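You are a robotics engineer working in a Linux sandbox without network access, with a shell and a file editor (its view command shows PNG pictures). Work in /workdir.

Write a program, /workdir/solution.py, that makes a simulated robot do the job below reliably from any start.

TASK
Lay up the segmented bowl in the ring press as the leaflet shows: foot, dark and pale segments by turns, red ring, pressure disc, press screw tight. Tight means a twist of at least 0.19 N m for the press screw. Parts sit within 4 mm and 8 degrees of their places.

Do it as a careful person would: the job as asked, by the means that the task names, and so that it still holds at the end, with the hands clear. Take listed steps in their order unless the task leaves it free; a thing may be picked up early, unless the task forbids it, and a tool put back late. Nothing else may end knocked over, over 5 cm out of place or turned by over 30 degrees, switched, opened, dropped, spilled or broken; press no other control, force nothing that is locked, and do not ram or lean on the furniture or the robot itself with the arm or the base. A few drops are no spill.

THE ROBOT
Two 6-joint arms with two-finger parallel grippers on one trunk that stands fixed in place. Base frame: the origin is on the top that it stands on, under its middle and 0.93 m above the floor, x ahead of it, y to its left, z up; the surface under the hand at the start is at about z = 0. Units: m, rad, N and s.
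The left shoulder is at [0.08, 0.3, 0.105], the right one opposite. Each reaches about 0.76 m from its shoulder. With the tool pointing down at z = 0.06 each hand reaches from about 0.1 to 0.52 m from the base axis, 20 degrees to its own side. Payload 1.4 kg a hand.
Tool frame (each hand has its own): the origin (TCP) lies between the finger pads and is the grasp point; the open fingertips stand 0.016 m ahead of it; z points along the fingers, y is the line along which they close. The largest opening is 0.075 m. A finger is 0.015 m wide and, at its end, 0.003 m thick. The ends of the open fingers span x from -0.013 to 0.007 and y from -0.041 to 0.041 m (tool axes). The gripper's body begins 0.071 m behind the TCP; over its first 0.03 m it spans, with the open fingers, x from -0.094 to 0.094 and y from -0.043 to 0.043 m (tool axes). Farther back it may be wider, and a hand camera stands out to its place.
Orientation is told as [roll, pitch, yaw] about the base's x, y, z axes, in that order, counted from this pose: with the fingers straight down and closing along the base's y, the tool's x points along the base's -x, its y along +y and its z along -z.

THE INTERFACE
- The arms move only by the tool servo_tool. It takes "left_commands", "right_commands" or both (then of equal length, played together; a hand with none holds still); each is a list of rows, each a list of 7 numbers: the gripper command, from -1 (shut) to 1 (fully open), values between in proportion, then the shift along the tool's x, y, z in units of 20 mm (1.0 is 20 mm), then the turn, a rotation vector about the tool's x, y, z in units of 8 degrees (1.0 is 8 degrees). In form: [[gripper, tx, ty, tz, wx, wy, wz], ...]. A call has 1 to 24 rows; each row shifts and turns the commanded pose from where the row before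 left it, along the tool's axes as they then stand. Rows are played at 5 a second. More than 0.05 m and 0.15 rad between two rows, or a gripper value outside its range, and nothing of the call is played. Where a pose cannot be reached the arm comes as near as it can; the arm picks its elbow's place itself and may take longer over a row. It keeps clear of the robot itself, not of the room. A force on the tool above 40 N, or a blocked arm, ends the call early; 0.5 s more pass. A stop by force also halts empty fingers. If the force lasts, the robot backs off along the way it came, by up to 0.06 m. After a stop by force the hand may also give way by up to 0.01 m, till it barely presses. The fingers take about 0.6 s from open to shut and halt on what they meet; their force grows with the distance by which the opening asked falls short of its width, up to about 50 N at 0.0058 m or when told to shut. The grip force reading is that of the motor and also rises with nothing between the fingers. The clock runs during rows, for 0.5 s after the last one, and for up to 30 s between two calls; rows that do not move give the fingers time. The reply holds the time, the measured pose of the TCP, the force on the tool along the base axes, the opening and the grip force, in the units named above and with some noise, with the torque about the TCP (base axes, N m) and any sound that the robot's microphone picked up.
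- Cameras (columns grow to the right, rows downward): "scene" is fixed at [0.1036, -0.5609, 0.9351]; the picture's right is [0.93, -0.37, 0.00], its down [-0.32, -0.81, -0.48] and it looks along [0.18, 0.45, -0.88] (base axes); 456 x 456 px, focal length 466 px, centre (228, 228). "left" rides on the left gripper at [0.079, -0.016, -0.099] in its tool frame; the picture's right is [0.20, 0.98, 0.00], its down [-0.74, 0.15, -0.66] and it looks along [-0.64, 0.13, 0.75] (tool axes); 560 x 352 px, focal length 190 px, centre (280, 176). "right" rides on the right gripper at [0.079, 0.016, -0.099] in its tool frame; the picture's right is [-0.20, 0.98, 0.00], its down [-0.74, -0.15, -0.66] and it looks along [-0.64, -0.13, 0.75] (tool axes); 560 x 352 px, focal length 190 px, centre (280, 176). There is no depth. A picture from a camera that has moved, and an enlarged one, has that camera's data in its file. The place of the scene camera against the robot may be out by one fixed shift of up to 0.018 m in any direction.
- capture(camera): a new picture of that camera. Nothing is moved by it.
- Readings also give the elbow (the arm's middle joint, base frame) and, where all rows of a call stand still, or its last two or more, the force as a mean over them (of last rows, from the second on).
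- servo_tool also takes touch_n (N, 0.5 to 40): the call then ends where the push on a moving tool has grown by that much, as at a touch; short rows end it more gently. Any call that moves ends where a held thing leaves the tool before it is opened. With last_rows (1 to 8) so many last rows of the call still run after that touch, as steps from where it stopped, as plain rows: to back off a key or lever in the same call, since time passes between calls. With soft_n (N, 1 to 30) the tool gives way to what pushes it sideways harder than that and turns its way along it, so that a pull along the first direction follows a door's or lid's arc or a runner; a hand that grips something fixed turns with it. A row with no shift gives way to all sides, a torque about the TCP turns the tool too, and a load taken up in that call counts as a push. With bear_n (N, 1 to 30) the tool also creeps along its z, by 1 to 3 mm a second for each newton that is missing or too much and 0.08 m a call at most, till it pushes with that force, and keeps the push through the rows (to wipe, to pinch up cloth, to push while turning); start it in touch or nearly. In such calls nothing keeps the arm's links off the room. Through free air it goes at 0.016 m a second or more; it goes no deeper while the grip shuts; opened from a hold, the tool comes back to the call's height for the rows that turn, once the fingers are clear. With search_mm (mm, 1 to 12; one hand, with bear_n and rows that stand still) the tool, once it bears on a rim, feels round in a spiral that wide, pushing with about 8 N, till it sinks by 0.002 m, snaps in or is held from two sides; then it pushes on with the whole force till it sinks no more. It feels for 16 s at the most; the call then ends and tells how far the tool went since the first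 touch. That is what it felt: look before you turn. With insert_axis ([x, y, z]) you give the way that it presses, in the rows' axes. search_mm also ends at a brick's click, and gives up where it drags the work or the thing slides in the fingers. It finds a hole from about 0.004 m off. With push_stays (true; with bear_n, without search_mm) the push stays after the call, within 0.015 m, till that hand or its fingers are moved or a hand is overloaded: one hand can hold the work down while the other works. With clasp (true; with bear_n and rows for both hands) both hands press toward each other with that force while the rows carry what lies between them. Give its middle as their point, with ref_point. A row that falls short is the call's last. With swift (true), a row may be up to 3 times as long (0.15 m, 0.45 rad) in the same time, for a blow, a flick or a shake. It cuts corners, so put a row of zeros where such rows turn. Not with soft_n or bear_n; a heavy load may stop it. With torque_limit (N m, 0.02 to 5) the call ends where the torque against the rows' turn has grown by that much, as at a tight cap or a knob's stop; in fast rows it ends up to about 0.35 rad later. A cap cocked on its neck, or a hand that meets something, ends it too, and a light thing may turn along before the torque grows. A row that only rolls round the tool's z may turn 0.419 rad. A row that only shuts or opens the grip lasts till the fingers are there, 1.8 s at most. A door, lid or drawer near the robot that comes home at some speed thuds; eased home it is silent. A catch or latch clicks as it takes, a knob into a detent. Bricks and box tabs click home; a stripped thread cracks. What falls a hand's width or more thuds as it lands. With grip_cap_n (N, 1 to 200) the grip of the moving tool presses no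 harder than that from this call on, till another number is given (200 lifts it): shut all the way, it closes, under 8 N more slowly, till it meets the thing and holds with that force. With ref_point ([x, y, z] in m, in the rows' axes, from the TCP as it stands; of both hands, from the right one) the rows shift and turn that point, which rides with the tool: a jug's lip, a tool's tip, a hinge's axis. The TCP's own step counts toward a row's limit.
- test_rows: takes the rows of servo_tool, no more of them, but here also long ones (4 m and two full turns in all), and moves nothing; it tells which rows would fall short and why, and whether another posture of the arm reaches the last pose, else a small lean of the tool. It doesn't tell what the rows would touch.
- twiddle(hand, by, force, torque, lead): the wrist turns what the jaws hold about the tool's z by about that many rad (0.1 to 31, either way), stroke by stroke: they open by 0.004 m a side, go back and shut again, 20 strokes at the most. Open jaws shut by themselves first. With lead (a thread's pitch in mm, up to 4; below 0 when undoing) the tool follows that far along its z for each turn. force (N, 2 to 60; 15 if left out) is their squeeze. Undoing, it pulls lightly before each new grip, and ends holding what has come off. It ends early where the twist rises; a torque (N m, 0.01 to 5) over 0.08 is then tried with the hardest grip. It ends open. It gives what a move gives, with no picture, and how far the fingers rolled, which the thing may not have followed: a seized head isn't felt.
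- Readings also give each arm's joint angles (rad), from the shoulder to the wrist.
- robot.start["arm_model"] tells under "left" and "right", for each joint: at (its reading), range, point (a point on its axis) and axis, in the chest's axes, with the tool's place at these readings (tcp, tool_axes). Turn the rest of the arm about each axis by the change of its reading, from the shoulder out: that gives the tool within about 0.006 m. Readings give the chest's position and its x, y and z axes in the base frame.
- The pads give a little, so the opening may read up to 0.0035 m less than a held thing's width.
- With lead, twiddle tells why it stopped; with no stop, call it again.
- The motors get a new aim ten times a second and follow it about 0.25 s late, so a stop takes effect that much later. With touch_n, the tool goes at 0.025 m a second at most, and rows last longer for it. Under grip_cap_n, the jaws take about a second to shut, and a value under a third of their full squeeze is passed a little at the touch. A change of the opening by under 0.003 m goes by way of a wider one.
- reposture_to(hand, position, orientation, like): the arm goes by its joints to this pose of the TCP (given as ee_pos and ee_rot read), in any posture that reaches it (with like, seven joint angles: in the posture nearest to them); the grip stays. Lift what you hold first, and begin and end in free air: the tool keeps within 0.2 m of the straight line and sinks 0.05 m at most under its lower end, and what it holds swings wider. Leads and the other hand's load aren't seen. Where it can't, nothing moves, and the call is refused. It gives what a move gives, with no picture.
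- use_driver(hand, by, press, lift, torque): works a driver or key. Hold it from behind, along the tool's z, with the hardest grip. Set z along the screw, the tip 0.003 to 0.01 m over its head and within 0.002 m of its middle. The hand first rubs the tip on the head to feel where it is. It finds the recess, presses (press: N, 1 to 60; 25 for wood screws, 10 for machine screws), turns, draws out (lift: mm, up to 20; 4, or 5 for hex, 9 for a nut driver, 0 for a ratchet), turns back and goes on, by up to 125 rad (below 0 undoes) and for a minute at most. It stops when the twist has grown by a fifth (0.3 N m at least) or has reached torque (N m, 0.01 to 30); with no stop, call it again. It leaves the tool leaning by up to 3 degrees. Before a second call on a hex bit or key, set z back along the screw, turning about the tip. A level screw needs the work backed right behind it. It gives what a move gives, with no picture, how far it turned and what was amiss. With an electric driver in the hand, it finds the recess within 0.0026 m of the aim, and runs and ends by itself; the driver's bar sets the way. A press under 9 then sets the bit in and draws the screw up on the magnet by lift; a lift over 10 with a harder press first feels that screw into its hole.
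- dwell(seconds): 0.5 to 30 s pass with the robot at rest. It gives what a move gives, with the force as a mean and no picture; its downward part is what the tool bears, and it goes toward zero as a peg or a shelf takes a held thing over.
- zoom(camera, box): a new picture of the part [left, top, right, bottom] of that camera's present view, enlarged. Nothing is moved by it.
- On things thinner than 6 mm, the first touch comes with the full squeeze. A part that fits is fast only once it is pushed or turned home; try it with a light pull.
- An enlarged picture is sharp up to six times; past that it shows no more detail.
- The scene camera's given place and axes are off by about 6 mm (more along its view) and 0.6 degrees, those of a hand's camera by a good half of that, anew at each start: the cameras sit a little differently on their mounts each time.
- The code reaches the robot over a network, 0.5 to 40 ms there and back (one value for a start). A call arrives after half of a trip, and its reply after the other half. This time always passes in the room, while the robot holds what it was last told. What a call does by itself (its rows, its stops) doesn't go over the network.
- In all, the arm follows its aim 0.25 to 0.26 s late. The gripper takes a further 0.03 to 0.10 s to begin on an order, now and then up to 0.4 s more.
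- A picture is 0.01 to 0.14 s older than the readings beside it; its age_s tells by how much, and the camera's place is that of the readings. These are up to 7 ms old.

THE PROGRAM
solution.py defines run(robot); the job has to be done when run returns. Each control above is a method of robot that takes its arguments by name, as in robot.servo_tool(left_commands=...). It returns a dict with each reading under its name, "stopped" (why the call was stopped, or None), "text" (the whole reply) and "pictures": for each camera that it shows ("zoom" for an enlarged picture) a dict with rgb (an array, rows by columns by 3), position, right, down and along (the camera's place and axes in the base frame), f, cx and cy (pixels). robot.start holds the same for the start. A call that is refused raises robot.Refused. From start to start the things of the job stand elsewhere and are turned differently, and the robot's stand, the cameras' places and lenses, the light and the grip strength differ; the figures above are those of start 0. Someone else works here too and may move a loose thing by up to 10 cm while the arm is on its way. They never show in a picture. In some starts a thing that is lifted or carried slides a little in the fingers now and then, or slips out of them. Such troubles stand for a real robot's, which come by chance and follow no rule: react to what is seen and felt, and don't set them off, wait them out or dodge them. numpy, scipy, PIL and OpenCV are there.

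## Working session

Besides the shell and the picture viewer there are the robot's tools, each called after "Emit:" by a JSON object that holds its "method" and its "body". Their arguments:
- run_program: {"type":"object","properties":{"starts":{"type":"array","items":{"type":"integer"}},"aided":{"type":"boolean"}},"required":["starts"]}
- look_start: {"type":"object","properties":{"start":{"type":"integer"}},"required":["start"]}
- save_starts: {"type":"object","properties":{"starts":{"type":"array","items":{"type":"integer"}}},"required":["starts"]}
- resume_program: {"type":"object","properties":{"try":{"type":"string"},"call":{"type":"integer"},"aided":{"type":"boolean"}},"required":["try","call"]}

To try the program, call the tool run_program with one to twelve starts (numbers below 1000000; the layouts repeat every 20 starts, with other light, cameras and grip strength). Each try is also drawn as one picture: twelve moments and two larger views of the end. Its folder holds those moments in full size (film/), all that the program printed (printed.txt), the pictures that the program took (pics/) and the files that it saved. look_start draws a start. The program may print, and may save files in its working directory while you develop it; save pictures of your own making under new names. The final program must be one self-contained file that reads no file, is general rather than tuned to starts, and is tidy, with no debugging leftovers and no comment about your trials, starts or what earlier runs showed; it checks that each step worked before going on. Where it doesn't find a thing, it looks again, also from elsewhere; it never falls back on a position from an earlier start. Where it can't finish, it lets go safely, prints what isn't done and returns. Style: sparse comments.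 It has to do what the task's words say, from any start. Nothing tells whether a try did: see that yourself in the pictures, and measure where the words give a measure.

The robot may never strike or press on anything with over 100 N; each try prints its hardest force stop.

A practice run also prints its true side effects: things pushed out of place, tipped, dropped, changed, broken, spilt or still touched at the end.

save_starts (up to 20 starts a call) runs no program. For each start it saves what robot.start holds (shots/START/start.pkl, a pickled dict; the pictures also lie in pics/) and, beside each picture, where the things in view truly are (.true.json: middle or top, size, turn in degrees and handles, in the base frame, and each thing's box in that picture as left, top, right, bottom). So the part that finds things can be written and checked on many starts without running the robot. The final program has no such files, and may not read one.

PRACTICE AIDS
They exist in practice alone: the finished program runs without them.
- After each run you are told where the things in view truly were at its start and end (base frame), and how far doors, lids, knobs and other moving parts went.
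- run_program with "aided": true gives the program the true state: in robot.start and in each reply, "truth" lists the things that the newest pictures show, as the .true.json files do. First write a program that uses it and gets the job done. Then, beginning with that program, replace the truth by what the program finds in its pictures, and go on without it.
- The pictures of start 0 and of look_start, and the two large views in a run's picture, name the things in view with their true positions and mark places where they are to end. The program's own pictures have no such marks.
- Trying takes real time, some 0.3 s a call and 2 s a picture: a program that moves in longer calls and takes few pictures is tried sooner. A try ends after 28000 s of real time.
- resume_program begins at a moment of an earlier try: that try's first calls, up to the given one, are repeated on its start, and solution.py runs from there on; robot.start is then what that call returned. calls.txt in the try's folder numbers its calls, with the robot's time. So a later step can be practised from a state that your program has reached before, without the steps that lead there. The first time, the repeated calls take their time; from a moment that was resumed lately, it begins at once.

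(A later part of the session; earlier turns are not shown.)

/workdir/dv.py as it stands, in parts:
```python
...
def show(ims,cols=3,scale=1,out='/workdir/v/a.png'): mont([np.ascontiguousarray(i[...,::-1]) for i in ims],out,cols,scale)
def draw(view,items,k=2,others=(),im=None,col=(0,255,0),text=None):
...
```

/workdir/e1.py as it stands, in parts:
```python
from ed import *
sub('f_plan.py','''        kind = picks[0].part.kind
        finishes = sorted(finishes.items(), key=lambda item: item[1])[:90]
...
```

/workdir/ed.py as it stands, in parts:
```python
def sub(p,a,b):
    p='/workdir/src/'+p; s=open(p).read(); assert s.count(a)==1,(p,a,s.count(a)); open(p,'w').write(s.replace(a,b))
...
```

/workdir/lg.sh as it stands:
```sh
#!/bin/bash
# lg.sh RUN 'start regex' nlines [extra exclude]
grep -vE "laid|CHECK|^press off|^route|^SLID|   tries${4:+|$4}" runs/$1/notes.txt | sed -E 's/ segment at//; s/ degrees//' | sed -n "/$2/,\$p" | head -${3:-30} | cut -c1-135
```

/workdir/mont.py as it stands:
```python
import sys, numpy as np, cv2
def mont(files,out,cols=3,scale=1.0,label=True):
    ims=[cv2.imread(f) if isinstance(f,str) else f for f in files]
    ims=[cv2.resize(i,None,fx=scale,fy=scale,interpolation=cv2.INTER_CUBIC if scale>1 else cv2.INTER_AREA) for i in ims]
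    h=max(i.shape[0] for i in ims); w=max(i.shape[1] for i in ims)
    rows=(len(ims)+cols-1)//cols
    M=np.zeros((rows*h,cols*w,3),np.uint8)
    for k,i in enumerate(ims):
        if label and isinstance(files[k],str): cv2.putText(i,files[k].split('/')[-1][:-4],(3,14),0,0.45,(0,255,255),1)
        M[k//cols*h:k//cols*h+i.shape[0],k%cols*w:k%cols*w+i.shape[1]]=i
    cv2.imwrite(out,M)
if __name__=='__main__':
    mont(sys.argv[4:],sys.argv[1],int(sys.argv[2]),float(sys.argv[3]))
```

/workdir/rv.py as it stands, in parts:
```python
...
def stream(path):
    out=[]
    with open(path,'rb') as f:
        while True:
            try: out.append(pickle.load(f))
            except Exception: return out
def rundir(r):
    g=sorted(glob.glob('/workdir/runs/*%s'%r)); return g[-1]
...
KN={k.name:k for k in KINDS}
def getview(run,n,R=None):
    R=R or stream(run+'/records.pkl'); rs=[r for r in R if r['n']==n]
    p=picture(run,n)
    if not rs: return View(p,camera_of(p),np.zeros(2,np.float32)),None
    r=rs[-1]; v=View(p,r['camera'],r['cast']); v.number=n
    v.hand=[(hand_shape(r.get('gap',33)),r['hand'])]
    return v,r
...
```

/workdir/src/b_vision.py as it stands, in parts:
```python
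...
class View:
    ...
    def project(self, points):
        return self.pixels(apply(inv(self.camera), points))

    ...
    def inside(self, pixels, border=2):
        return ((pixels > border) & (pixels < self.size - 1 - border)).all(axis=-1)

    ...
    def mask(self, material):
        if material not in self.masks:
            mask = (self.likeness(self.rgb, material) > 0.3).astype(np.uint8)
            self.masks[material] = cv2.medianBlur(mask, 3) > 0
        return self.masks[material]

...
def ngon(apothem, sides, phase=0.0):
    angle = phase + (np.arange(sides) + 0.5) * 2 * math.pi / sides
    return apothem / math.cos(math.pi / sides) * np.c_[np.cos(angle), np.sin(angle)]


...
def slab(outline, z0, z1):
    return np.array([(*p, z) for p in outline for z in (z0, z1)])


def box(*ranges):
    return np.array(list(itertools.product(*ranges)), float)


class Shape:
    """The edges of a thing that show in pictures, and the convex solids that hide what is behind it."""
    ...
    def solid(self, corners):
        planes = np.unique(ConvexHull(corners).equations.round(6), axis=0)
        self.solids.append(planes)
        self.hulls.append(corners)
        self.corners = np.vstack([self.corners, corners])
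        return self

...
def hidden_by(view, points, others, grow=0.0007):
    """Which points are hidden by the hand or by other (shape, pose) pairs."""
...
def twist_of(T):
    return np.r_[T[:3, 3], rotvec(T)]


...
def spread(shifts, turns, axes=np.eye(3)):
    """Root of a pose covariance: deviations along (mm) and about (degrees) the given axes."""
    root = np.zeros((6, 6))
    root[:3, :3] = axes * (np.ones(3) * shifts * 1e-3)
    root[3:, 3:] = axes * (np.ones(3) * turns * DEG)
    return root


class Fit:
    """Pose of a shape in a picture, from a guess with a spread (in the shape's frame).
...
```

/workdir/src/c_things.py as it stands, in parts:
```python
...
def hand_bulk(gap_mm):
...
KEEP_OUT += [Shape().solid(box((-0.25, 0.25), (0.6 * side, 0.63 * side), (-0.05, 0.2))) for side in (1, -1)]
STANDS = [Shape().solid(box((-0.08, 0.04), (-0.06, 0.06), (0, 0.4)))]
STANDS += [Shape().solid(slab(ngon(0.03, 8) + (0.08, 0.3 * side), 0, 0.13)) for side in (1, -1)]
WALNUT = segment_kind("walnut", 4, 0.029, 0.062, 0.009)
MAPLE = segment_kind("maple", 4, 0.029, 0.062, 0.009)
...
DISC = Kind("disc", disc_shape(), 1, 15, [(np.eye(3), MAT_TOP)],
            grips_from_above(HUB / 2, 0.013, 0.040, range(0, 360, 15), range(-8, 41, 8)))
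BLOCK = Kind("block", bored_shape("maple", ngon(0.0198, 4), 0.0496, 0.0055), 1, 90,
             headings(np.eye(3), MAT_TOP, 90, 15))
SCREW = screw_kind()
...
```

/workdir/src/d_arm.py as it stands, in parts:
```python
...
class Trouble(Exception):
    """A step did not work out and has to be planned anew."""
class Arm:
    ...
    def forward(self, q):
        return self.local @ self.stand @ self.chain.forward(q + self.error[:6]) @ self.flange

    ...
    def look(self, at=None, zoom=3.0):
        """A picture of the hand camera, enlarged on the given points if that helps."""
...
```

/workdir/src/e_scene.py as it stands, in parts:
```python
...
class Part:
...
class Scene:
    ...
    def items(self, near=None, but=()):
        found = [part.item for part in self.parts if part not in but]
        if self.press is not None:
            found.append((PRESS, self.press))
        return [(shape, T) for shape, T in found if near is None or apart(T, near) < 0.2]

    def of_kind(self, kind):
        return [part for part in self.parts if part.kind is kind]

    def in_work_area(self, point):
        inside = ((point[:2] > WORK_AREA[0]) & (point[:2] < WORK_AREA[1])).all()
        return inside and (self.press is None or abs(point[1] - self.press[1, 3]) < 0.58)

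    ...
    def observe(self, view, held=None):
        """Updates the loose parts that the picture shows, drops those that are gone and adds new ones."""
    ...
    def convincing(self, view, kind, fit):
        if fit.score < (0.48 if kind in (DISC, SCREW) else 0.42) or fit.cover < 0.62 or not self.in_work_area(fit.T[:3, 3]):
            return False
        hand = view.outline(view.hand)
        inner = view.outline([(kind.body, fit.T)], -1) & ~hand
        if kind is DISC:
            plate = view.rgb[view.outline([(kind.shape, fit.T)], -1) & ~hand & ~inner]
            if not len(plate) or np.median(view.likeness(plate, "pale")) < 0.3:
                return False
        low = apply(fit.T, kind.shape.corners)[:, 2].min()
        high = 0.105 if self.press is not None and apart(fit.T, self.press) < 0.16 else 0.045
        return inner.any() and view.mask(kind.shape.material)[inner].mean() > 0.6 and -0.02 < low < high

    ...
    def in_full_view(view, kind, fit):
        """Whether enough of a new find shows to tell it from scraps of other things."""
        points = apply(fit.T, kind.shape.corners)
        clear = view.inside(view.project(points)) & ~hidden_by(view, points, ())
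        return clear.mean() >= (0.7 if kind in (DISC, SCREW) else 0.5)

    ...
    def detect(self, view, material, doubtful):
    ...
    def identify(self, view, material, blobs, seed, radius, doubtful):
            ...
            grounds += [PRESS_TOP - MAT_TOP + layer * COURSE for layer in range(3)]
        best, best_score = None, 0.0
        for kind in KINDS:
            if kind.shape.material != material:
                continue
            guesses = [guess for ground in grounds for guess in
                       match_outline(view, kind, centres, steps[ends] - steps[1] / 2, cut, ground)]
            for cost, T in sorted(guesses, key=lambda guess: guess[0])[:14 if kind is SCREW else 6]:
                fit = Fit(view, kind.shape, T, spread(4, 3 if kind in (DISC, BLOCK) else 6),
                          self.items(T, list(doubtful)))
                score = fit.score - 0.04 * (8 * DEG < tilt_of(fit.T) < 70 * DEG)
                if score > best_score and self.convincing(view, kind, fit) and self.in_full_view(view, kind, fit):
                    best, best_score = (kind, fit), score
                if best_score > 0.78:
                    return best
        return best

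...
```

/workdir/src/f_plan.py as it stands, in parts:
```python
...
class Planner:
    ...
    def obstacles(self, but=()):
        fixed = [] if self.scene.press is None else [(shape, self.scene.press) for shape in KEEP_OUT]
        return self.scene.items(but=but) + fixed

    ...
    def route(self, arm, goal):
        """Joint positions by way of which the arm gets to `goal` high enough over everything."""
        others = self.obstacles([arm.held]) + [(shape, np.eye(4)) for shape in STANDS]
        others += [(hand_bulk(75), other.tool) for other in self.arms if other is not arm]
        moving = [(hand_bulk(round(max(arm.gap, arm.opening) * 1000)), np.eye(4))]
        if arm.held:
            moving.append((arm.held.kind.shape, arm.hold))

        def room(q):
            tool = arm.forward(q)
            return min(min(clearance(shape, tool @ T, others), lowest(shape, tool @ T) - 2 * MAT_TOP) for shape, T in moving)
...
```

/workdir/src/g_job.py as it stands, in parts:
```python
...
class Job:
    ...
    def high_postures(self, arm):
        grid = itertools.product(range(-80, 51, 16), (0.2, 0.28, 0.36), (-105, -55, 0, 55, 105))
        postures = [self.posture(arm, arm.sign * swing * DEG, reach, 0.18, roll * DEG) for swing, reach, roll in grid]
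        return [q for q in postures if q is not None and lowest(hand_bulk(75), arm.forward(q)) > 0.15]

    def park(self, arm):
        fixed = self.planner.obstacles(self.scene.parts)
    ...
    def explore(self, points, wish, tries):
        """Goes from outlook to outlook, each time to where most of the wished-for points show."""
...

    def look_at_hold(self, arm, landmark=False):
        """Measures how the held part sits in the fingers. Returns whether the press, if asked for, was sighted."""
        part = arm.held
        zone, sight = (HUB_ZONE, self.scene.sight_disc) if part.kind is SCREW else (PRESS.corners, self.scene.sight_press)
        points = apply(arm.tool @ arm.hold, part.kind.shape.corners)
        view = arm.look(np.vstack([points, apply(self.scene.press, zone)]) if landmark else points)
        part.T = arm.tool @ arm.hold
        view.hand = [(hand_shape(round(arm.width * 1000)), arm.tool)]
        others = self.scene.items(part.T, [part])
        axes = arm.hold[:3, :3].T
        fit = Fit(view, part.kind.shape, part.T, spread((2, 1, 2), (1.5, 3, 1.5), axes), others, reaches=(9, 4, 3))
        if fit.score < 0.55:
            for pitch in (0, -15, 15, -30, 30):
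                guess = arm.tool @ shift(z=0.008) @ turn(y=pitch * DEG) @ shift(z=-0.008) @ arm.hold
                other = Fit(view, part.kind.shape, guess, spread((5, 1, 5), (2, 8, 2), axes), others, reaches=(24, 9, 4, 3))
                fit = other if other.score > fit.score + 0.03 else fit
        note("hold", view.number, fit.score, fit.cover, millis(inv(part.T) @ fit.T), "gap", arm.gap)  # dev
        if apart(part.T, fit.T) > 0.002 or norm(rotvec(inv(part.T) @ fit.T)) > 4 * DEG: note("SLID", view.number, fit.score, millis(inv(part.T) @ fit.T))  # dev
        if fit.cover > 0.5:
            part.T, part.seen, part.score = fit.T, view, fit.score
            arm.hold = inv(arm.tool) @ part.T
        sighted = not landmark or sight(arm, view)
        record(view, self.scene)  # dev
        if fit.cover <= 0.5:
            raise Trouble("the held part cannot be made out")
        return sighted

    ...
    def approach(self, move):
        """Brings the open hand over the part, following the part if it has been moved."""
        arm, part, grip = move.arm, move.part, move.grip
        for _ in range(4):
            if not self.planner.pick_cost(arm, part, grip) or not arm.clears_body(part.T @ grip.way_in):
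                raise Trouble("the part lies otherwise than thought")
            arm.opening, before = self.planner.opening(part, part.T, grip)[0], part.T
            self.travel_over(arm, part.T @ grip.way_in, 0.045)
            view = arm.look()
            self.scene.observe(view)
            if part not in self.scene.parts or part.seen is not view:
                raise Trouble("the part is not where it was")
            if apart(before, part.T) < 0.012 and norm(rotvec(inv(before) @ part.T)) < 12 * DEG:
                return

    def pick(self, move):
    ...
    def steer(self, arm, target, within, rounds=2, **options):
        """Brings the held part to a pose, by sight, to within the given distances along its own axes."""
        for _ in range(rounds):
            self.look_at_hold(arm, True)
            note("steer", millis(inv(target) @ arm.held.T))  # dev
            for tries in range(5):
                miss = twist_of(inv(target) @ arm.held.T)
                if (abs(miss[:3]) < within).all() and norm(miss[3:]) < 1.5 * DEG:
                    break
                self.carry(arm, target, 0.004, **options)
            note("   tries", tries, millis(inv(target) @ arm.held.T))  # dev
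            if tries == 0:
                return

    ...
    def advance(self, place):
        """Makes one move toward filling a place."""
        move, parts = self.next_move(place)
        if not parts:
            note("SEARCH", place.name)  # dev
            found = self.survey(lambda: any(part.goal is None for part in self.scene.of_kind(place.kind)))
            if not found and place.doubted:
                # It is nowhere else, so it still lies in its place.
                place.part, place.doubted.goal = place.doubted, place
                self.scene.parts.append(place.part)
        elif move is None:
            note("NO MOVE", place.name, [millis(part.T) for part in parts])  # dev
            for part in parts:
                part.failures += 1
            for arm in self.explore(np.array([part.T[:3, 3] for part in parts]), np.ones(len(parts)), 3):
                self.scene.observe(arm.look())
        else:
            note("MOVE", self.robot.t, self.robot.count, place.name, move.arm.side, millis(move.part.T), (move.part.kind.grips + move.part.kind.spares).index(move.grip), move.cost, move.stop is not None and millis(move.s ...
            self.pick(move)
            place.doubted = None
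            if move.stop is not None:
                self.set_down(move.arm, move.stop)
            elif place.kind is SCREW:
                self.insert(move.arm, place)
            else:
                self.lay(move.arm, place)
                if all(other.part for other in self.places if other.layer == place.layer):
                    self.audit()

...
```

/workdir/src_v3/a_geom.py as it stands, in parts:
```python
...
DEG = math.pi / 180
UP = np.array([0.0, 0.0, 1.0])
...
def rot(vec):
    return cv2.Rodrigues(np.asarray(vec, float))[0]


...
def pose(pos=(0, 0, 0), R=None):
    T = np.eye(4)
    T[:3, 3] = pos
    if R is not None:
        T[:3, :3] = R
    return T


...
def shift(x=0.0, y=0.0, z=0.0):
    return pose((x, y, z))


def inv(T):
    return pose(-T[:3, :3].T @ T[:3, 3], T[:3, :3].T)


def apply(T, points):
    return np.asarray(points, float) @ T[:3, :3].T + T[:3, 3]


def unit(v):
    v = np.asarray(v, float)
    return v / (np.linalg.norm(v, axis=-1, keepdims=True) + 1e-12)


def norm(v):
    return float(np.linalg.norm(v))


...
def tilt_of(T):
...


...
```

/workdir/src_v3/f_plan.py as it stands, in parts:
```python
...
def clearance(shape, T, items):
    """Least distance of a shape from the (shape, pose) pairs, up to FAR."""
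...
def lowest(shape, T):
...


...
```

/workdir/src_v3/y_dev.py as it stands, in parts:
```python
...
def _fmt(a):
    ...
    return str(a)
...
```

```bash
cd /workdir && python - <<'E'
from ed import *
sub('g_job.py','''        return [q for q in postures if q is not None and lowest(hand_bulk(75), arm.forward(q)) > 0.15]
''','''        return [q for q in postures if q is not None and lowest(hand_bulk(75), arm.forward(q)) > 0.15
                and clearance(hand_bulk(75), arm.forward(q), STANDS) > 0.025]
''')
sub('c_things.py','''STANDS = [Shape().solid(box((-0.08, 0.04), (-0.06, 0.06), (0, 0.4)))]
STANDS += [Shape().solid(slab(ngon(0.03, 8) + (0.08, 0.3 * side), 0, 0.13)) for side in (1, -1)]
''','''# The robot's own trunk and the stands of its arms.
STANDS = [(Shape().solid(box((-0.08, 0.04), (-0.06, 0.06), (0, 0.4))), np.eye(4))]
STANDS += [(Shape().solid(slab(ngon(0.03, 8), 0, 0.13)), shift(0.08, 0.3 * side)) for side in (1, -1)]
''')
sub('f_plan.py','self.obstacles([arm.held]) + [(shape, np.eye(4)) for shape in STANDS]','self.obstacles([arm.held]) + STANDS')
sub('g_job.py','''                miss = twist_of(inv(target) @ arm.held.T)
                if (abs(miss[:3]) < within).all() and norm(miss[3:]) < 1.5 * DEG:
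                    break
''','''                miss = twist_of(inv(target) @ arm.held.T)
                if miss[2] > 0.007:
                    raise Trouble("something is in the way")
                if (abs(miss[:3]) < within).all() and norm(miss[3:]) < 1.5 * DEG:
                    break
''')
E
grep -h "^steer" runs/023_start{22,23,26,27,29,30,31,33,37}/notes.txt | tr -d '[]' | awk '{print $4}' | sort -nr | head -8 | tr '\n' ' '; sed -n '/MOVE.*press screw/,$p' runs/023_start34/notes.txt | grep -vE "^press off|CHECK|^route" | cut -c1-140 | head -24;
```

```text
4.0 3.0 2.9 2.8 2.6 2.6 2.5 2.5 MOVE 1e+03 1224 press screw left [548.2 123.2 31.7 75.0 3.5 -101.8] 420 6.98 [247.2 50.0 35.3 98.4 -26.4 -119.4]
TROUBLE 1227 the part is not where it was
MOVE 1.01e+03 1227 press screw left [548.2 123.2 31.7 75.0 3.5 -101.8] 397 9.35 [247.2 50.0 35.3 98.4 -26.4 -119.4]
TROUBLE 1229 the part is not where it was
MOVE 1.01e+03 1229 press screw left [548.2 123.2 31.7 75.0 3.5 -101.8] 421 11.6 [247.2 50.0 35.3 98.4 -26.4 -119.4]
TROUBLE 1231 the part is not where it was
MOVE 1.02e+03 1231 press screw left [548.2 123.2 31.7 75.0 3.5 -101.8] 444 13.7 [247.2 50.0 35.3 98.4 -26.4 -119.4]
TROUBLE 1233 the part is not where it was
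MOVE 1.02e+03 1233 press screw left [548.2 123.2 31.7 75.0 3.5 -101.8] 420 23 [247.2 50.0 35.3 98.4 -26.4 -119.4]
TROUBLE 1235 the part is not where it was
MOVE 1.03e+03 1235 press screw left [548.2 123.2 31.7 75.0 3.5 -101.8] 420 25 [247.2 50.0 35.3 98.4 -26.4 -119.4]
TROUBLE 1237 the part is not where it was
MOVE 1.03e+03 1237 press screw left [548.2 123.2 31.7 75.0 3.5 -101.8] 420 27 [247.2 50.0 35.3 98.4 -26.4 -119.4]
TROUBLE 1239 the part is not where it was
MOVE 1.03e+03 1239 press screw left [548.2 123.2 31.7 75.0 3.5 -101.8] 420 29 [247.2 50.0 35.3 98.4 -26.4 -119.4]
TROUBLE 1241 the part is not where it was
MOVE 1.03e+03 1241 press screw left [548.2 123.2 31.7 75.0 3.5 -101.8] 420 31 [247.2 50.0 35.3 98.4 -26.4 -119.4]
TROUBLE 1243 the part is not where it was
MOVE 1.04e+03 1243 press screw left [548.2 123.2 31.7 75.0 3.5 -101.8] 420 33 [247.2 50.0 35.3 98.4 -26.4 -119.4]
TROUBLE 1245 the part is not where it was
MOVE 1.04e+03 1245 press screw left [548.2 123.2 31.7 75.0 3.5 -101.8] 420 35 [247.2 50.0 35.3 98.4 -26.4 -119.4]
TROUBLE 1247 the part is not where it was
MOVE 1.04e+03 1247 press screw left [548.2 123.2 31.7 75.0 3.5 -101.8] 420 37 [247.2 50.0 35.3 98.4 -26.4 -119.4]
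TROUBLE 1249 the part is not where it was
```

```bash
cd /workdir && grep -E "found.*screw" runs/023_start34/notes.txt | cut -c1-100; python rv.py 023_start34 1228 1230 1234 $(grep -E "found.*screw" runs/023_start34/notes.txt | tail -1 | awk '{print $2}')
```

```text
found 90 screw [535.8 104.7 40.0 42.4 82.1 -42.0] 0.528 0
found 96 screw [549.7 122.1 34.9 83.1 6.1 -97.1] 0.753 0
```

View /workdir/v/a.png

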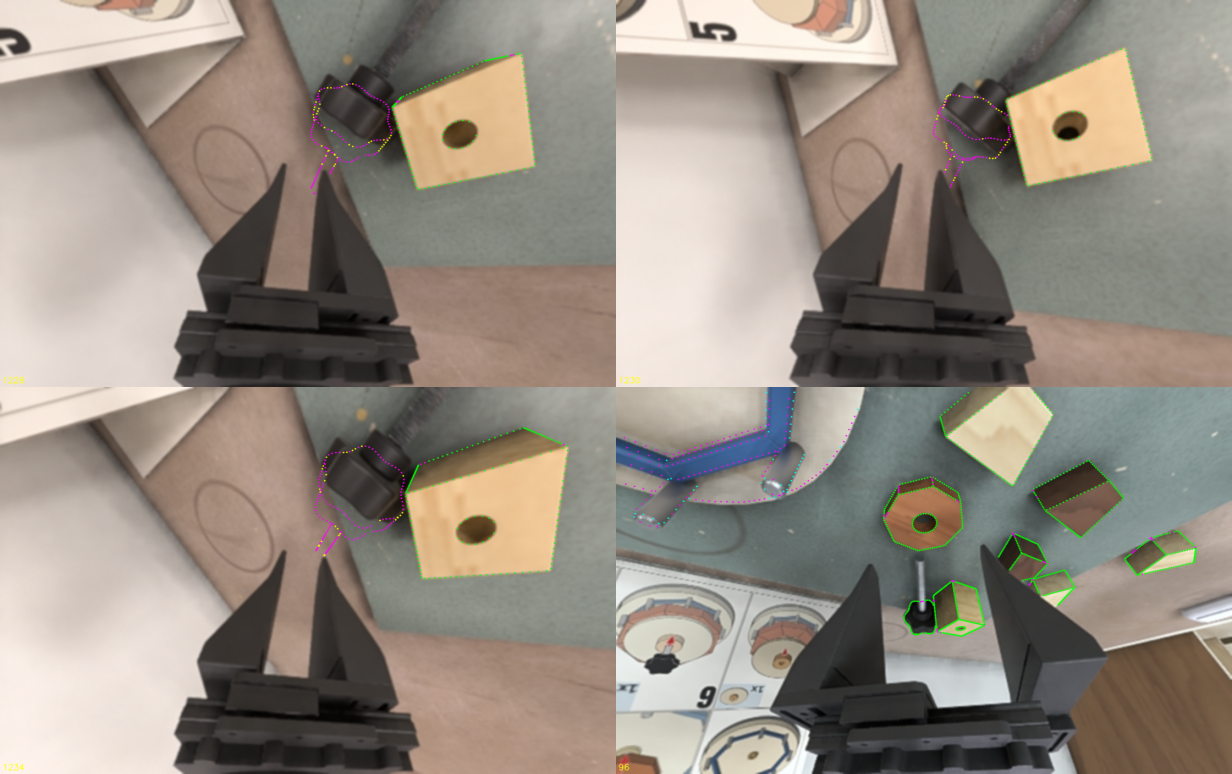

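```bash
cd /workdir && cat > t43.py <<'E'
from rv import *
import dv
run=rundir(sys.argv[1]); R=stream(run+'/records.pkl')
OF=dv.Fit
class F2(OF):
    def __init__(s,view,shape,*a,**k):
        super().__init__(view,shape,*a,**k)
        if shape is SCREW.shape: print('   fit %.2f %.2f %d'%(s.score,s.cover,s.count),s.T[:3,3]*1000,s.T[:3,2]*100,'from',a[0][:3,2]*100,sc.convincing(view,SCREW,s),sc.in_full_view(view,SCREW,s))
dv.Fit=F2; dv.note=lambda *a: print(*[_fmt(x) for x in a]); from dv import _fmt
ims=[]
for n in map(int,sys.argv[2:]):
    v,r=getview(run,n,R); sc=Scene(); sc.press=r['press']; sc.parts=[Part(KN[a],T) for a,T,_,_ in r['parts'] if a!='screw']
    print(n); sc.detect(v,'black',{})
    im=draw(v,[p.item for p in sc.of_kind(SCREW)],2); m=cv2.resize(v.mask('black').astype(np.uint8),None,fx=2,fy=2)>0; im[m]=im[m]//2+(0,0,120); ims.append(im)
show(ims,2,0.55)
E
python t43.py 023_start34 96 1228
```

```text
96
   fit 0.41 0.66 150 [536.4 112.3  39.5] [-93.6  31.3  16.2] from [-85.   49.1  19.1] False True
   fit 0.41 0.67 117 [537.1 109.7  37.6] [ -7.2 -94.4  32.1] from [ -0.  -98.2  19.1] False True
   fit 0.32 0.57 153 [536.6 113.7  37.1] [-93.1  36.5  -0.3] from [-85.   49.1  19.1] False True
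   fit 0.38 0.57 122 [540.7 111.5  39.9] [-13.5 -99.1  -0.4] from [ -0.  -98.2  19.1] False True
   fit 0.31 0.62 173 [545.3 115.1  36.1] [ 94.5 -24.8  21.2] from [ 85.  -49.1  19.1] False True
   fit 0.34 0.63 158 [543.6 114.1  35.6] [ 94.8 -31.6   3.4] from [ 85.  -49.1  19.1] False True
   fit 0.34 0.54 178 [548.5 118.1  34.2] [27.8 95.2 12.7] from [25.4 94.8 19.1] False True
   fit 0.33 0.58 156 [539.2 116.   40.9] [-7.3 99.3  9.6] from [ 0.  98.2 19.1] False True
   fit 0.75 0.96 69 [549.7 122.1  34.9] [-75.8 -57.1  31.5] from [-69.4 -69.4  19.1] True True
   fit 0.51 0.79 190 [546.3 120.   35.9] [85.  46.5 24.9] from [94.8 25.4 19.1] True True
   fit 0.29 0.49 188 [536.6 109.4  37.6] [ 94.2 -21.4  25.7] from [98.2  0.  19.1] False True
   fit 0.43 0.70 155 [546.5 120.   35.9] [-96.6  21.1  15.1] from [-98.2   0.   19.1] False True
   fit 0.41 0.66 194 [546.6 120.3  35.6] [72.2 64.7 24.5] from [69.4 69.4 19.1] False True
   fit 0.28 0.48 124 [532.2  99.3  40.9] [-40.3 -89.7  18.2] from [-49.1 -85.   19.1] False True
found 96 screw [549.7 122.1 34.9 83.1 6.1 -97.1] 0.753 0
   fit 0.24 0.40 183 [467.1  56.3  37.7] [-64.9  76.    3.9] from [-69.4  69.4  19.1] False True
   fit 0.22 0.38 185 [467.1  56.1  40.3] [-64.5  76.2   6. ] from [-69.4  69.4  19.1] False True
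   fit 0.21 0.43 156 [458.5  68.1  37.9] [ 26.4 -96.1   8.8] from [ 25.4 -94.8  19.1] False True
   fit 0.15 0.28 202 [467.5  71.2  45.2] [ 90.2 -40.7  14.1] from [ 85.  -49.1  19.1] False True
   fit 0.23 0.45 143 [457.7  62.6  42.6] [ 41.3 -90.9  -5.6] from [ 25.4 -94.8  19.1] False True
   fit 0.20 0.41 152 [460.   70.9  33.7] [ 73.5 -62.   27.4] from [ 85.  -49.1  19.1] False True
   fit 0.13 0.24 160 [455.3  58.2  40.7] [-49.9  81.7  28.9] from [-25.4  94.8  19.1] False True
   fit 0.19 0.31 151 [458.4  55.7  37.6] [-52.1  85.    8.4] from [-25.4  94.8  19.1] False True
   fit 0.21 0.46 148 [467.4  70.6  34. ] [-94.6  26.2  19.1] from [-94.8  25.4  19.1] False True
   fit 0.13 0.28 200 [462.1  74.5  37.9] [35.6 90.9 21.7] from [25.4 94.8 19.1] False True
   fit 0.16 0.38 160 [457.9  73.   31.4] [95.9  8.2 27. ] from [98.2  0.  19.1] False True
   fit 0.16 0.38 143 [463.8  65.6  41. ] [-88.8  38.   26. ] from [-94.8  25.4  19.1] False True
   fit 0.21 0.50 142 [467.3  67.2  35.5] [-21.3 -95.2  22. ] from [-25.4 -94.8  19.1] False True
   fit 0.13 0.26 180 [457.1  64.5  37.5] [99.   4.7 13.3] from [98.2  0.  19.1] False True
   fit 0.29 0.42 201 [ 923.4 -219.3   31.2] [-62.6 -70.3  33.8] from [-69.4 -69.4  19.1] False True
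   fit 0.09 0.21 107 [359.5  26.2  35.2] [-47.8  84.4  24.2] from [-49.1  85.   19.1] False True
   fit 0.08 0.21 132 [360.7  32.1  32.4] [-53.8  79.4  28.2] from [-49.1  85.   19.1] False True
   fit 0.12 0.26 109 [360.3  31.6  36.8] [ 82.3 -56.5   6.1] from [ 85.  -49.1  19.1] False True
   fit 0.11 0.23 115 [360.2  31.5  35.1] [ 82.  -56.9   5.7] from [ 85.  -49.1  19.1] False True
   fit 0.14 0.25 131 [353.9  34.4  31.7] [-1.6 98.8 15.1] from [ 0.  98.2 19.1] False True
1228
   fit 0.18 0.37 170 [538.3 114.6  33.7] [-21.7  94.8  23.1] from [-25.4  94.8  19.1] False True
   fit 0.22 0.44 159 [540.2 115.8  34.9] [-14.9  95.1  27.1] from [-25.4  94.8  19.1] False True
   fit 0.19 0.37 174 [538.5 111.3  32.1] [-51.5 -85.2  10. ] from [-49.1 -85.   19.1] False True
   fit 0.20 0.47 201 [542.3 109.7  31.4] [ -7.  -95.4  29.1] from [ -0.  -98.2  19.1] False True
   fit 0.20 0.43 199 [543.8 117.8  36.2] [-62.3  74.2  24.8] from [-69.4  69.4  19.1] False True
   fit 0.21 0.46 194 [542.5 110.1  33.8] [ -4.4 -97.6  21.2] from [ -0.  -98.2  19.1] False True
   fit 0.18 0.35 96 [529.9 114.6  27.4] [ 56.3 -82.2   8.7] from [ 69.4 -69.4  19.1] False True
   fit 0.18 0.39 114 [538.2 116.6  30.8] [ 74.  -64.1  20.6] from [ 69.4 -69.4  19.1] False True
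   fit 0.20 0.42 157 [540.7 113.2  32. ] [-55.8 -82.9   4.5] from [-49.1 -85.   19.1] False True
   fit 0.18 0.39 178 [542.4 109.3  34.8] [-73.2 -61.2  30. ] from [-85.  -49.1  19.1] False True
   fit 0.38 0.72 127 [543.1 117.9  30.7] [84.2 51.1 17.2] from [85.  49.1 19.1] False True
   fit 0.23 0.47 193 [543.5 117.9  34.7] [-62.8  74.3  23.2] from [-69.4  69.4  19.1] False True
   fit 0.19 0.43 147 [541.4 113.   29.4] [24.8 94.1 23. ] from [25.4 94.8 19.1] False True
   fit 0.20 0.43 182 [546.9 120.   33.3] [-90.2 -40.7  14.4] from [-85.  -49.1  19.1] False True
   fit 0.11 0.23 81 [513.4 118.6  32.3] [90.6 42.2  3. ] from [85.  49.1 19.1] False True
   fit 0.16 0.31 137 [516.1 115.8  33.4] [-83.1 -52.2  19. ] from [-85.  -49.1  19.1] False True
   fit 0.20 0.43 111 [514.6 118.2  40.2] [-70.4 -70.4   9.5] from [-69.4 -69.4  19.1] False True
   fit 0.14 0.30 76 [511.9 120.4  38.9] [98.6 -6.8 15.1] from [98.2  0.  19.1] False True
   fit 0.12 0.29 78 [515.6 120.4  34.5] [99.5 -3.4  9.8] from [98.2  0.  19.1] False True
   fit 0.19 0.41 116 [527.4 113.1  34.2] [ 57.9 -81.2   7.1] from [ 49.1 -85.   19.1] False True
   fit 0.13 0.24 74 [512.  118.6  37.3] [89.3 44.  10. ] from [85.  49.1 19.1] False True
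   fit 0.15 0.37 133 [510.7 119.5  37.9] [-92.5 -32.   20.6] from [-94.8 -25.4  19.1] False True
   fit 0.16 0.32 179 [518.  113.2  28.3] [-56.8 -80.5  17. ] from [-49.1 -85.   19.1] False True
   fit 0.25 0.51 110 [526.4 114.3  39.2] [ 51.3 -84.   17.7] from [ 49.1 -85.   19.1] False True
   fit 0.15 0.28 121 [518.6 111.7  37.5] [ -4.6 -98.7  15.5] from [ -0.  -98.2  19.1] False True
   fit 0.14 0.23 118 [518.3 111.5  31.3] [ -5.5 -98.8  14.7] from [ -0.  -98.2  19.1] False True
   fit 0.26 0.47 60 [578.9 317.5  44.1] [-94.5   5.1  32.3] from [-94.8  25.4  19.1] False False
   fit 0.19 0.34 41 [571.1 322.   28.4] [-95.8  28.    5.9] from [-94.8  25.4  19.1] False False
   fit 0.17 0.37 122 [573.1 315.2  33.2] [ 94.3 -28.3  17.3] from [ 94.8 -25.4  19.1] False True
   fit 0.12 0.26 108 [575.4 318.1  29.4] [ 96.6 -23.5  11. ] from [ 94.8 -25.4  19.1] False False
   fit 0.17 0.36 194 [530.6 109.6  34.3] [ -8.3 -97.1  22.4] from [ -0.  -98.2  19.1] False True
   fit 0.16 0.38 161 [534.1 111.6  33. ] [  1.5 -99.   14.4] from [ -0.  -98.2  19.1] False True
   fit 0.15 0.32 100 [526.7 112.7  37.3] [ 55.3 -82.9   8.7] from [ 49.1 -85.   19.1] False True
```

```bash
cd /workdir && cat > t44.py <<'E'
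from rv import *
run=rundir('023_start34'); R=stream(run+'/records.pkl'); ims=[]
for n in (96,1228,1230,1234):
    v,r=getview(run,n,R); others=[(KN[a].shape,T) for a,T,_,_ in r['parts'] if a!='screw']
    best=None
    for roll in range(0,60,15):
        T=pose((0.5445,0.119,0.034),rot(UP*29*DEG)@rot((0,79*DEG,0))@rot(UP*roll*DEG))
        f=Fit(v,SCREW.shape,T,spread(4,6),others); g=Fit(v,SCREW.shape,f.T,spread(3,(3,3,10)),others)
        print(n,roll,'%.2f %.2f | %.2f %.2f %d'%(f.score,f.cover,g.score,g.cover,g.count),g.T[:3,3]*1000,g.T[:3,2]*100)
        if best is None or g.score>best.score: best=g
    im=draw(v,[(SCREW.shape,best.T)],4,others); c=(v.project(apply(best.T,(0,0,-0.03)))*4).astype(int); c=np.clip(c,(250,200),(1990,1200))
    ims.append(im[c[1]-200:c[1]+200,c[0]-250:c[0]+250])
show(ims,2,1)
E
python t44.py
```

```text
96 0 0.38 0.62 | 0.39 0.64 166 [542.3 117.3  34.1] [80.6 50.9 30.2]
96 15 0.49 0.70 | 0.52 0.73 173 [546.5 120.4  35.9] [81.1 51.9 27. ]
96 30 0.51 0.74 | 0.51 0.74 188 [546.7 120.5  35.7] [84.  47.8 25.7]
96 45 0.50 0.71 | 0.52 0.73 166 [547.3 120.9  35.4] [81.2 52.3 26. ]
1228 0 0.44 0.79 | 0.43 0.82 120 [543.  118.   32.5] [83.5 50.7 21.5]
1228 15 0.46 0.87 | 0.46 0.86 122 [543.4 118.   30.7] [84.8 50.8 14.8]
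1228 30 0.46 0.85 | 0.46 0.85 122 [543.4 118.   30.7] [84.8 50.8 14.8]
1228 45 0.45 0.83 | 0.45 0.84 129 [542.8 117.9  33. ] [84.6 50.7 16.6]
1230 0 0.42 0.74 | 0.48 0.84 135 [543.6 120.5  32.7] [83.7 51.6 18.5]
1230 15 0.47 0.82 | 0.48 0.84 135 [543.6 120.8  33.2] [84.2 51.2 17.1]
1230 30 0.48 0.82 | 0.49 0.85 135 [543.7 121.   33.5] [84.4 51.1 16. ]
1230 45 0.47 0.84 | 0.49 0.85 135 [543.8 120.8  33. ] [84.4 51.1 16.5]
1234 0 0.32 0.63 | 0.40 0.80 132 [543.7 118.7  30.2] [84.4 51.7 14.1]
1234 15 0.40 0.80 | 0.43 0.82 132 [543.  118.5  32. ] [83.9 51.7 17.2]
1234 30 0.43 0.83 | 0.43 0.83 132 [543.  118.5  32.1] [83.8 51.7 17.3]
1234 45 0.41 0.80 | 0.43 0.83 132 [543.  118.5  32.1] [83.8 51.7 17.3]
```

View /workdir/v/a.png

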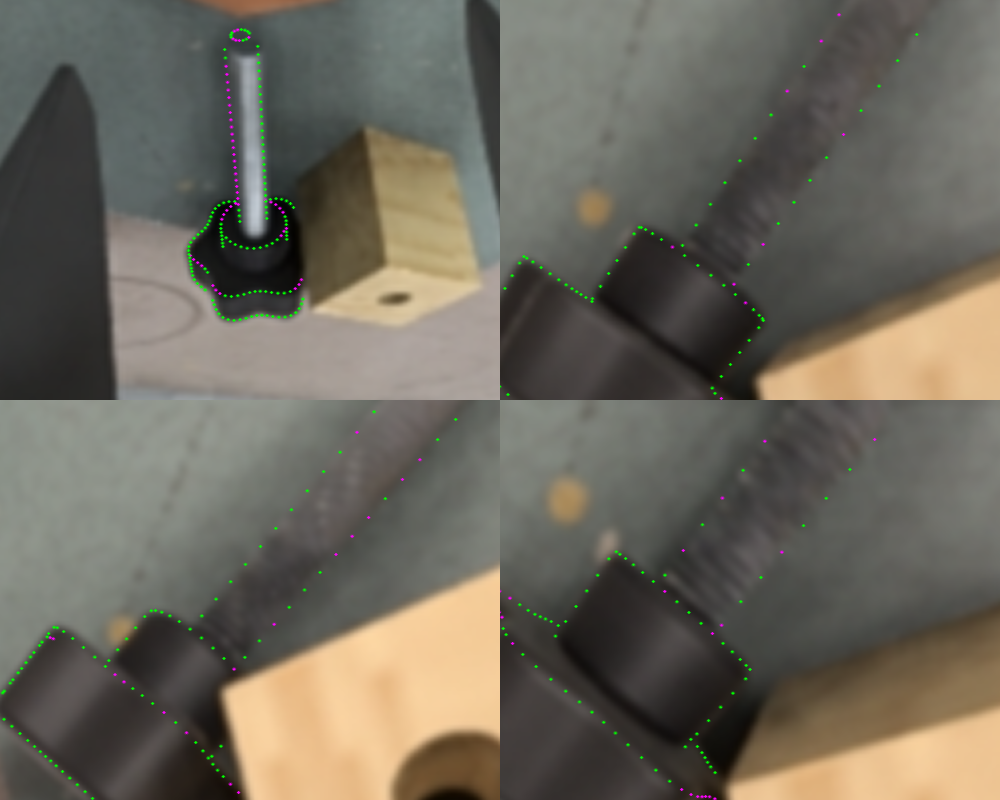

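```bash
cd /workdir && python - <<'E'
from ed import *
sub('e_scene.py','''        if fit.score < (0.48 if kind in (DISC, SCREW) else 0.42) or fit.cover < 0.62 or not self.in_work_area(fit.T[:3, 3]):
            return False
''','''        least = {DISC: 0.48, SCREW: np.clip(1.18 - fit.cover, 0.36, 0.48)}.get(kind, 0.42)
        if fit.score < least or fit.cover < 0.62 or not self.in_work_area(fit.T[:3, 3]):
            return False
''')
sub('e_scene.py','''        points = apply(fit.T, kind.shape.corners)
        clear = view.inside(view.project(points)) & ~hidden_by(view, points, ())
''','''        if kind is SCREW and tilt_of(fit.T) > 45 * DEG and unit((view.camera - fit.T)[:3, 3]) @ fit.T[:3, 2] > 0.8:
            return False
        points = apply(fit.T, kind.shape.corners)
        clear = view.inside(view.project(points)) & ~hidden_by(view, points, ())
''')
sub('e_scene.py','''                fit = Fit(view, kind.shape, T, spread(4, 3 if kind in (DISC, BLOCK) else 6),
                          self.items(T, list(doubtful)))
''','''                others = self.items(T, list(doubtful))
                fit = Fit(view, kind.shape, T, spread(4, 3 if kind in (DISC, BLOCK) else 6), others)
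                if kind is SCREW and fit.cover > 0.6:
                    fit = Fit(view, kind.shape, fit.T, spread(3, (3, 3, 12)), others)
''')
sub('g_job.py','''            if part not in self.scene.parts or part.seen is not view:
                raise Trouble("the part is not where it was")
''','''            if part not in self.scene.parts or part.seen is not view:
                if part in self.scene.parts and part.failures > 1:
                    self.look_again([part])
                raise Trouble("the part is not where it was")
''')
sub('g_job.py','''            for arm in self.explore(np.array([part.T[:3, 3] for part in parts]), np.ones(len(parts)), 3):
                self.scene.observe(arm.look())
''','''            self.look_again(parts)
''')
sub('g_job.py','''    def look_at_hold(self, arm, landmark=False):''','''    def look_again(self, parts):
        """Looks at loose parts from other sides, and forgets those that no picture bears out."""
        for part in parts:
            part.seen = None
        for arm in self.explore(np.array([part.T[:3, 3] for part in parts]), np.ones(len(parts)), 3):
            self.scene.observe(arm.look())
        self.scene.parts = [part for part in self.scene.parts if part not in parts or part.seen]

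    def look_at_hold(self, arm, landmark=False):''')
E
python t43.py 023_start34 96 1228 1230 1234 | grep -v "False True\|False False"; ./lg.sh 023_start34 'MOVE.*maple segment at 135\|MOVE.*maple 135' 22 '^press [0-9]|near|grasp|^hold'
```

```text
96
   fit 0.75 0.96 69 [549.7 122.1  34.9] [-75.8 -57.1  31.5] from [-69.4 -69.4  19.1] True False
   fit 0.77 0.96 70 [551.3 123.1  34.2] [-76.4 -55.9  32.2] from [-75.8 -57.1  31.5] True False
   fit 0.51 0.79 190 [546.3 120.   35.9] [85.  46.5 24.9] from [94.8 25.4 19.1] True True
   fit 0.51 0.76 188 [546.6 120.5  35.8] [84.  47.9 25.6] from [85.  46.5 24.9] True True
   fit 0.47 0.75 179 [547.3 121.1  35.3] [77.6 58.3 24.1] from [72.2 64.7 24.5] True True
found 96 screw [546.6 120.5 35.8 0.3 78.3 50.7] 0.511 0
1228
1230
1234
MOVE 290 331 maple 135 left [434.4 236.3 25.2 -0.2 -0.8 37.9] 3 5 False
in hand [-0.2 0.1 -1.0 -0.4 0.2 -0.2]
set down [-0.4 0.8 -0.7 0.3 0.3 -0.2]
MOVE 311 353 maple 135 left [429.8 210.4 24.2 -0.2 -2.8 89.9] 3 4.73 False
in hand [0.2 -0.1 -0.8 -0.5 0.3 -0.2]
set down [-0.1 -0.4 -1.1 -0.3 -0.0 -0.0]
MOVE 329 373 maple 135 left [431.0 208.9 25.0 -0.3 -0.7 90.5] 3 4.74 False
in hand [2.2 0.1 0.1 -1.0 -0.5 -0.9]
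set down [-0.3 -0.1 -0.4 0.0 0.0 -0.2]
MOVE 347 392 maple 135 left [430.4 209.4 24.7 -0.4 -2.2 91.0] 3 4.74 False
in hand [1.7 -0.1 1.8 -2.3 -0.2 -0.2]
set down [0.3 0.4 -0.9 -0.0 -0.0 0.0]
MOVE 367 413 maple 135 left [429.0 210.6 23.7 1.4 -3.3 90.3] 3 4.73 False
in hand [1.6 0.1 -0.1 -0.8 -0.3 -0.9]
set down [-0.1 1.3 -0.6 0.1 -0.0 -0.1]
MOVE 386 433 maple 135 left [428.8 209.0 24.3 -0.2 -1.4 90.9] 3 4.74 False
in hand [0.7 0.1 -0.3 -0.5 -0.1 -0.5]
set down [-0.6 -0.2 -0.6 0.2 -0.1 0.1]
MOVE 404 453 maple 135 left [430.7 209.0 25.5 -0.4 -1.1 91.2] 3 4.75 False
in hand [1.3 0.1 0.7 -0.7 -0.2 -0.8]
set down [-0.0 0.5 -0.7 -0.2 -0.0 -0.1]
MOVE 421 472 maple 135 left [429.5 208.6 24.4 -0.5 -2.6 90.4] 3 4.74 False
```

```bash
cd /workdir && python t43.py 023_start34 1228 1230 1234 | grep -E "^[0-9]|\[ ?[78][0-9]\.[0-9]* +[45][0-9]\."; sed -n '/^MOVE 311/,/^MOVE 329/p' runs/023_start34/notes.txt | cut -c1-120 | grep -v "^press"
```

```text
1228
   fit 0.38 0.72 127 [543.1 117.9  30.7] [84.2 51.1 17.2] from [85.  49.1 19.1] False True
   fit 0.38 0.70 128 [543.1 118.   30.3] [84.2 51.3 16.7] from [84.2 51.1 17.2] False True
   fit 0.11 0.23 81 [513.4 118.6  32.3] [90.6 42.2  3. ] from [85.  49.1 19.1] False True
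   fit 0.13 0.24 74 [512.  118.6  37.3] [89.3 44.  10. ] from [85.  49.1 19.1] False True
1230
1234
MOVE 311 353 maple segment at 135 degrees left [429.8 210.4 24.2 -0.2 -2.8 89.9] 3 4.73 False
route 0 0.00285 (0.0209 0.03)
near 358 0.742 0.991 [1.9 -0.7 -1.4 1.0 0.1 0.1]
near 361 0.705 0.983 [0.6 0.4 -0.3 -0.1 -0.3 -0.2]
grasp off [0.0 1.1 -1.2 -0.2 0.3 -0.3]
hold 364 0.711 0.978 [0.2 -0.1 -0.8 -0.5 0.3 -0.2] gap 0.0319
in hand [0.2 -0.1 -0.8 -0.5 0.3 -0.2]
TROUBLE 363 the part cannot be laid as it is held
route 0 0.01 (0.03 0.028)
hold 367 0.704 0.901 [0.0 0.0 -0.1 0.5 0.1 0.2] gap 0.0319
set down [-0.1 -0.4 -1.1 -0.3 -0.0 -0.0]
CHECKPOINT 8 call 373 t 329 cpu 39.2
MOVE 329 373 maple segment at 135 degrees left [431.0 208.9 25.0 -0.3 -0.7 90.5] 3 4.74 False
```

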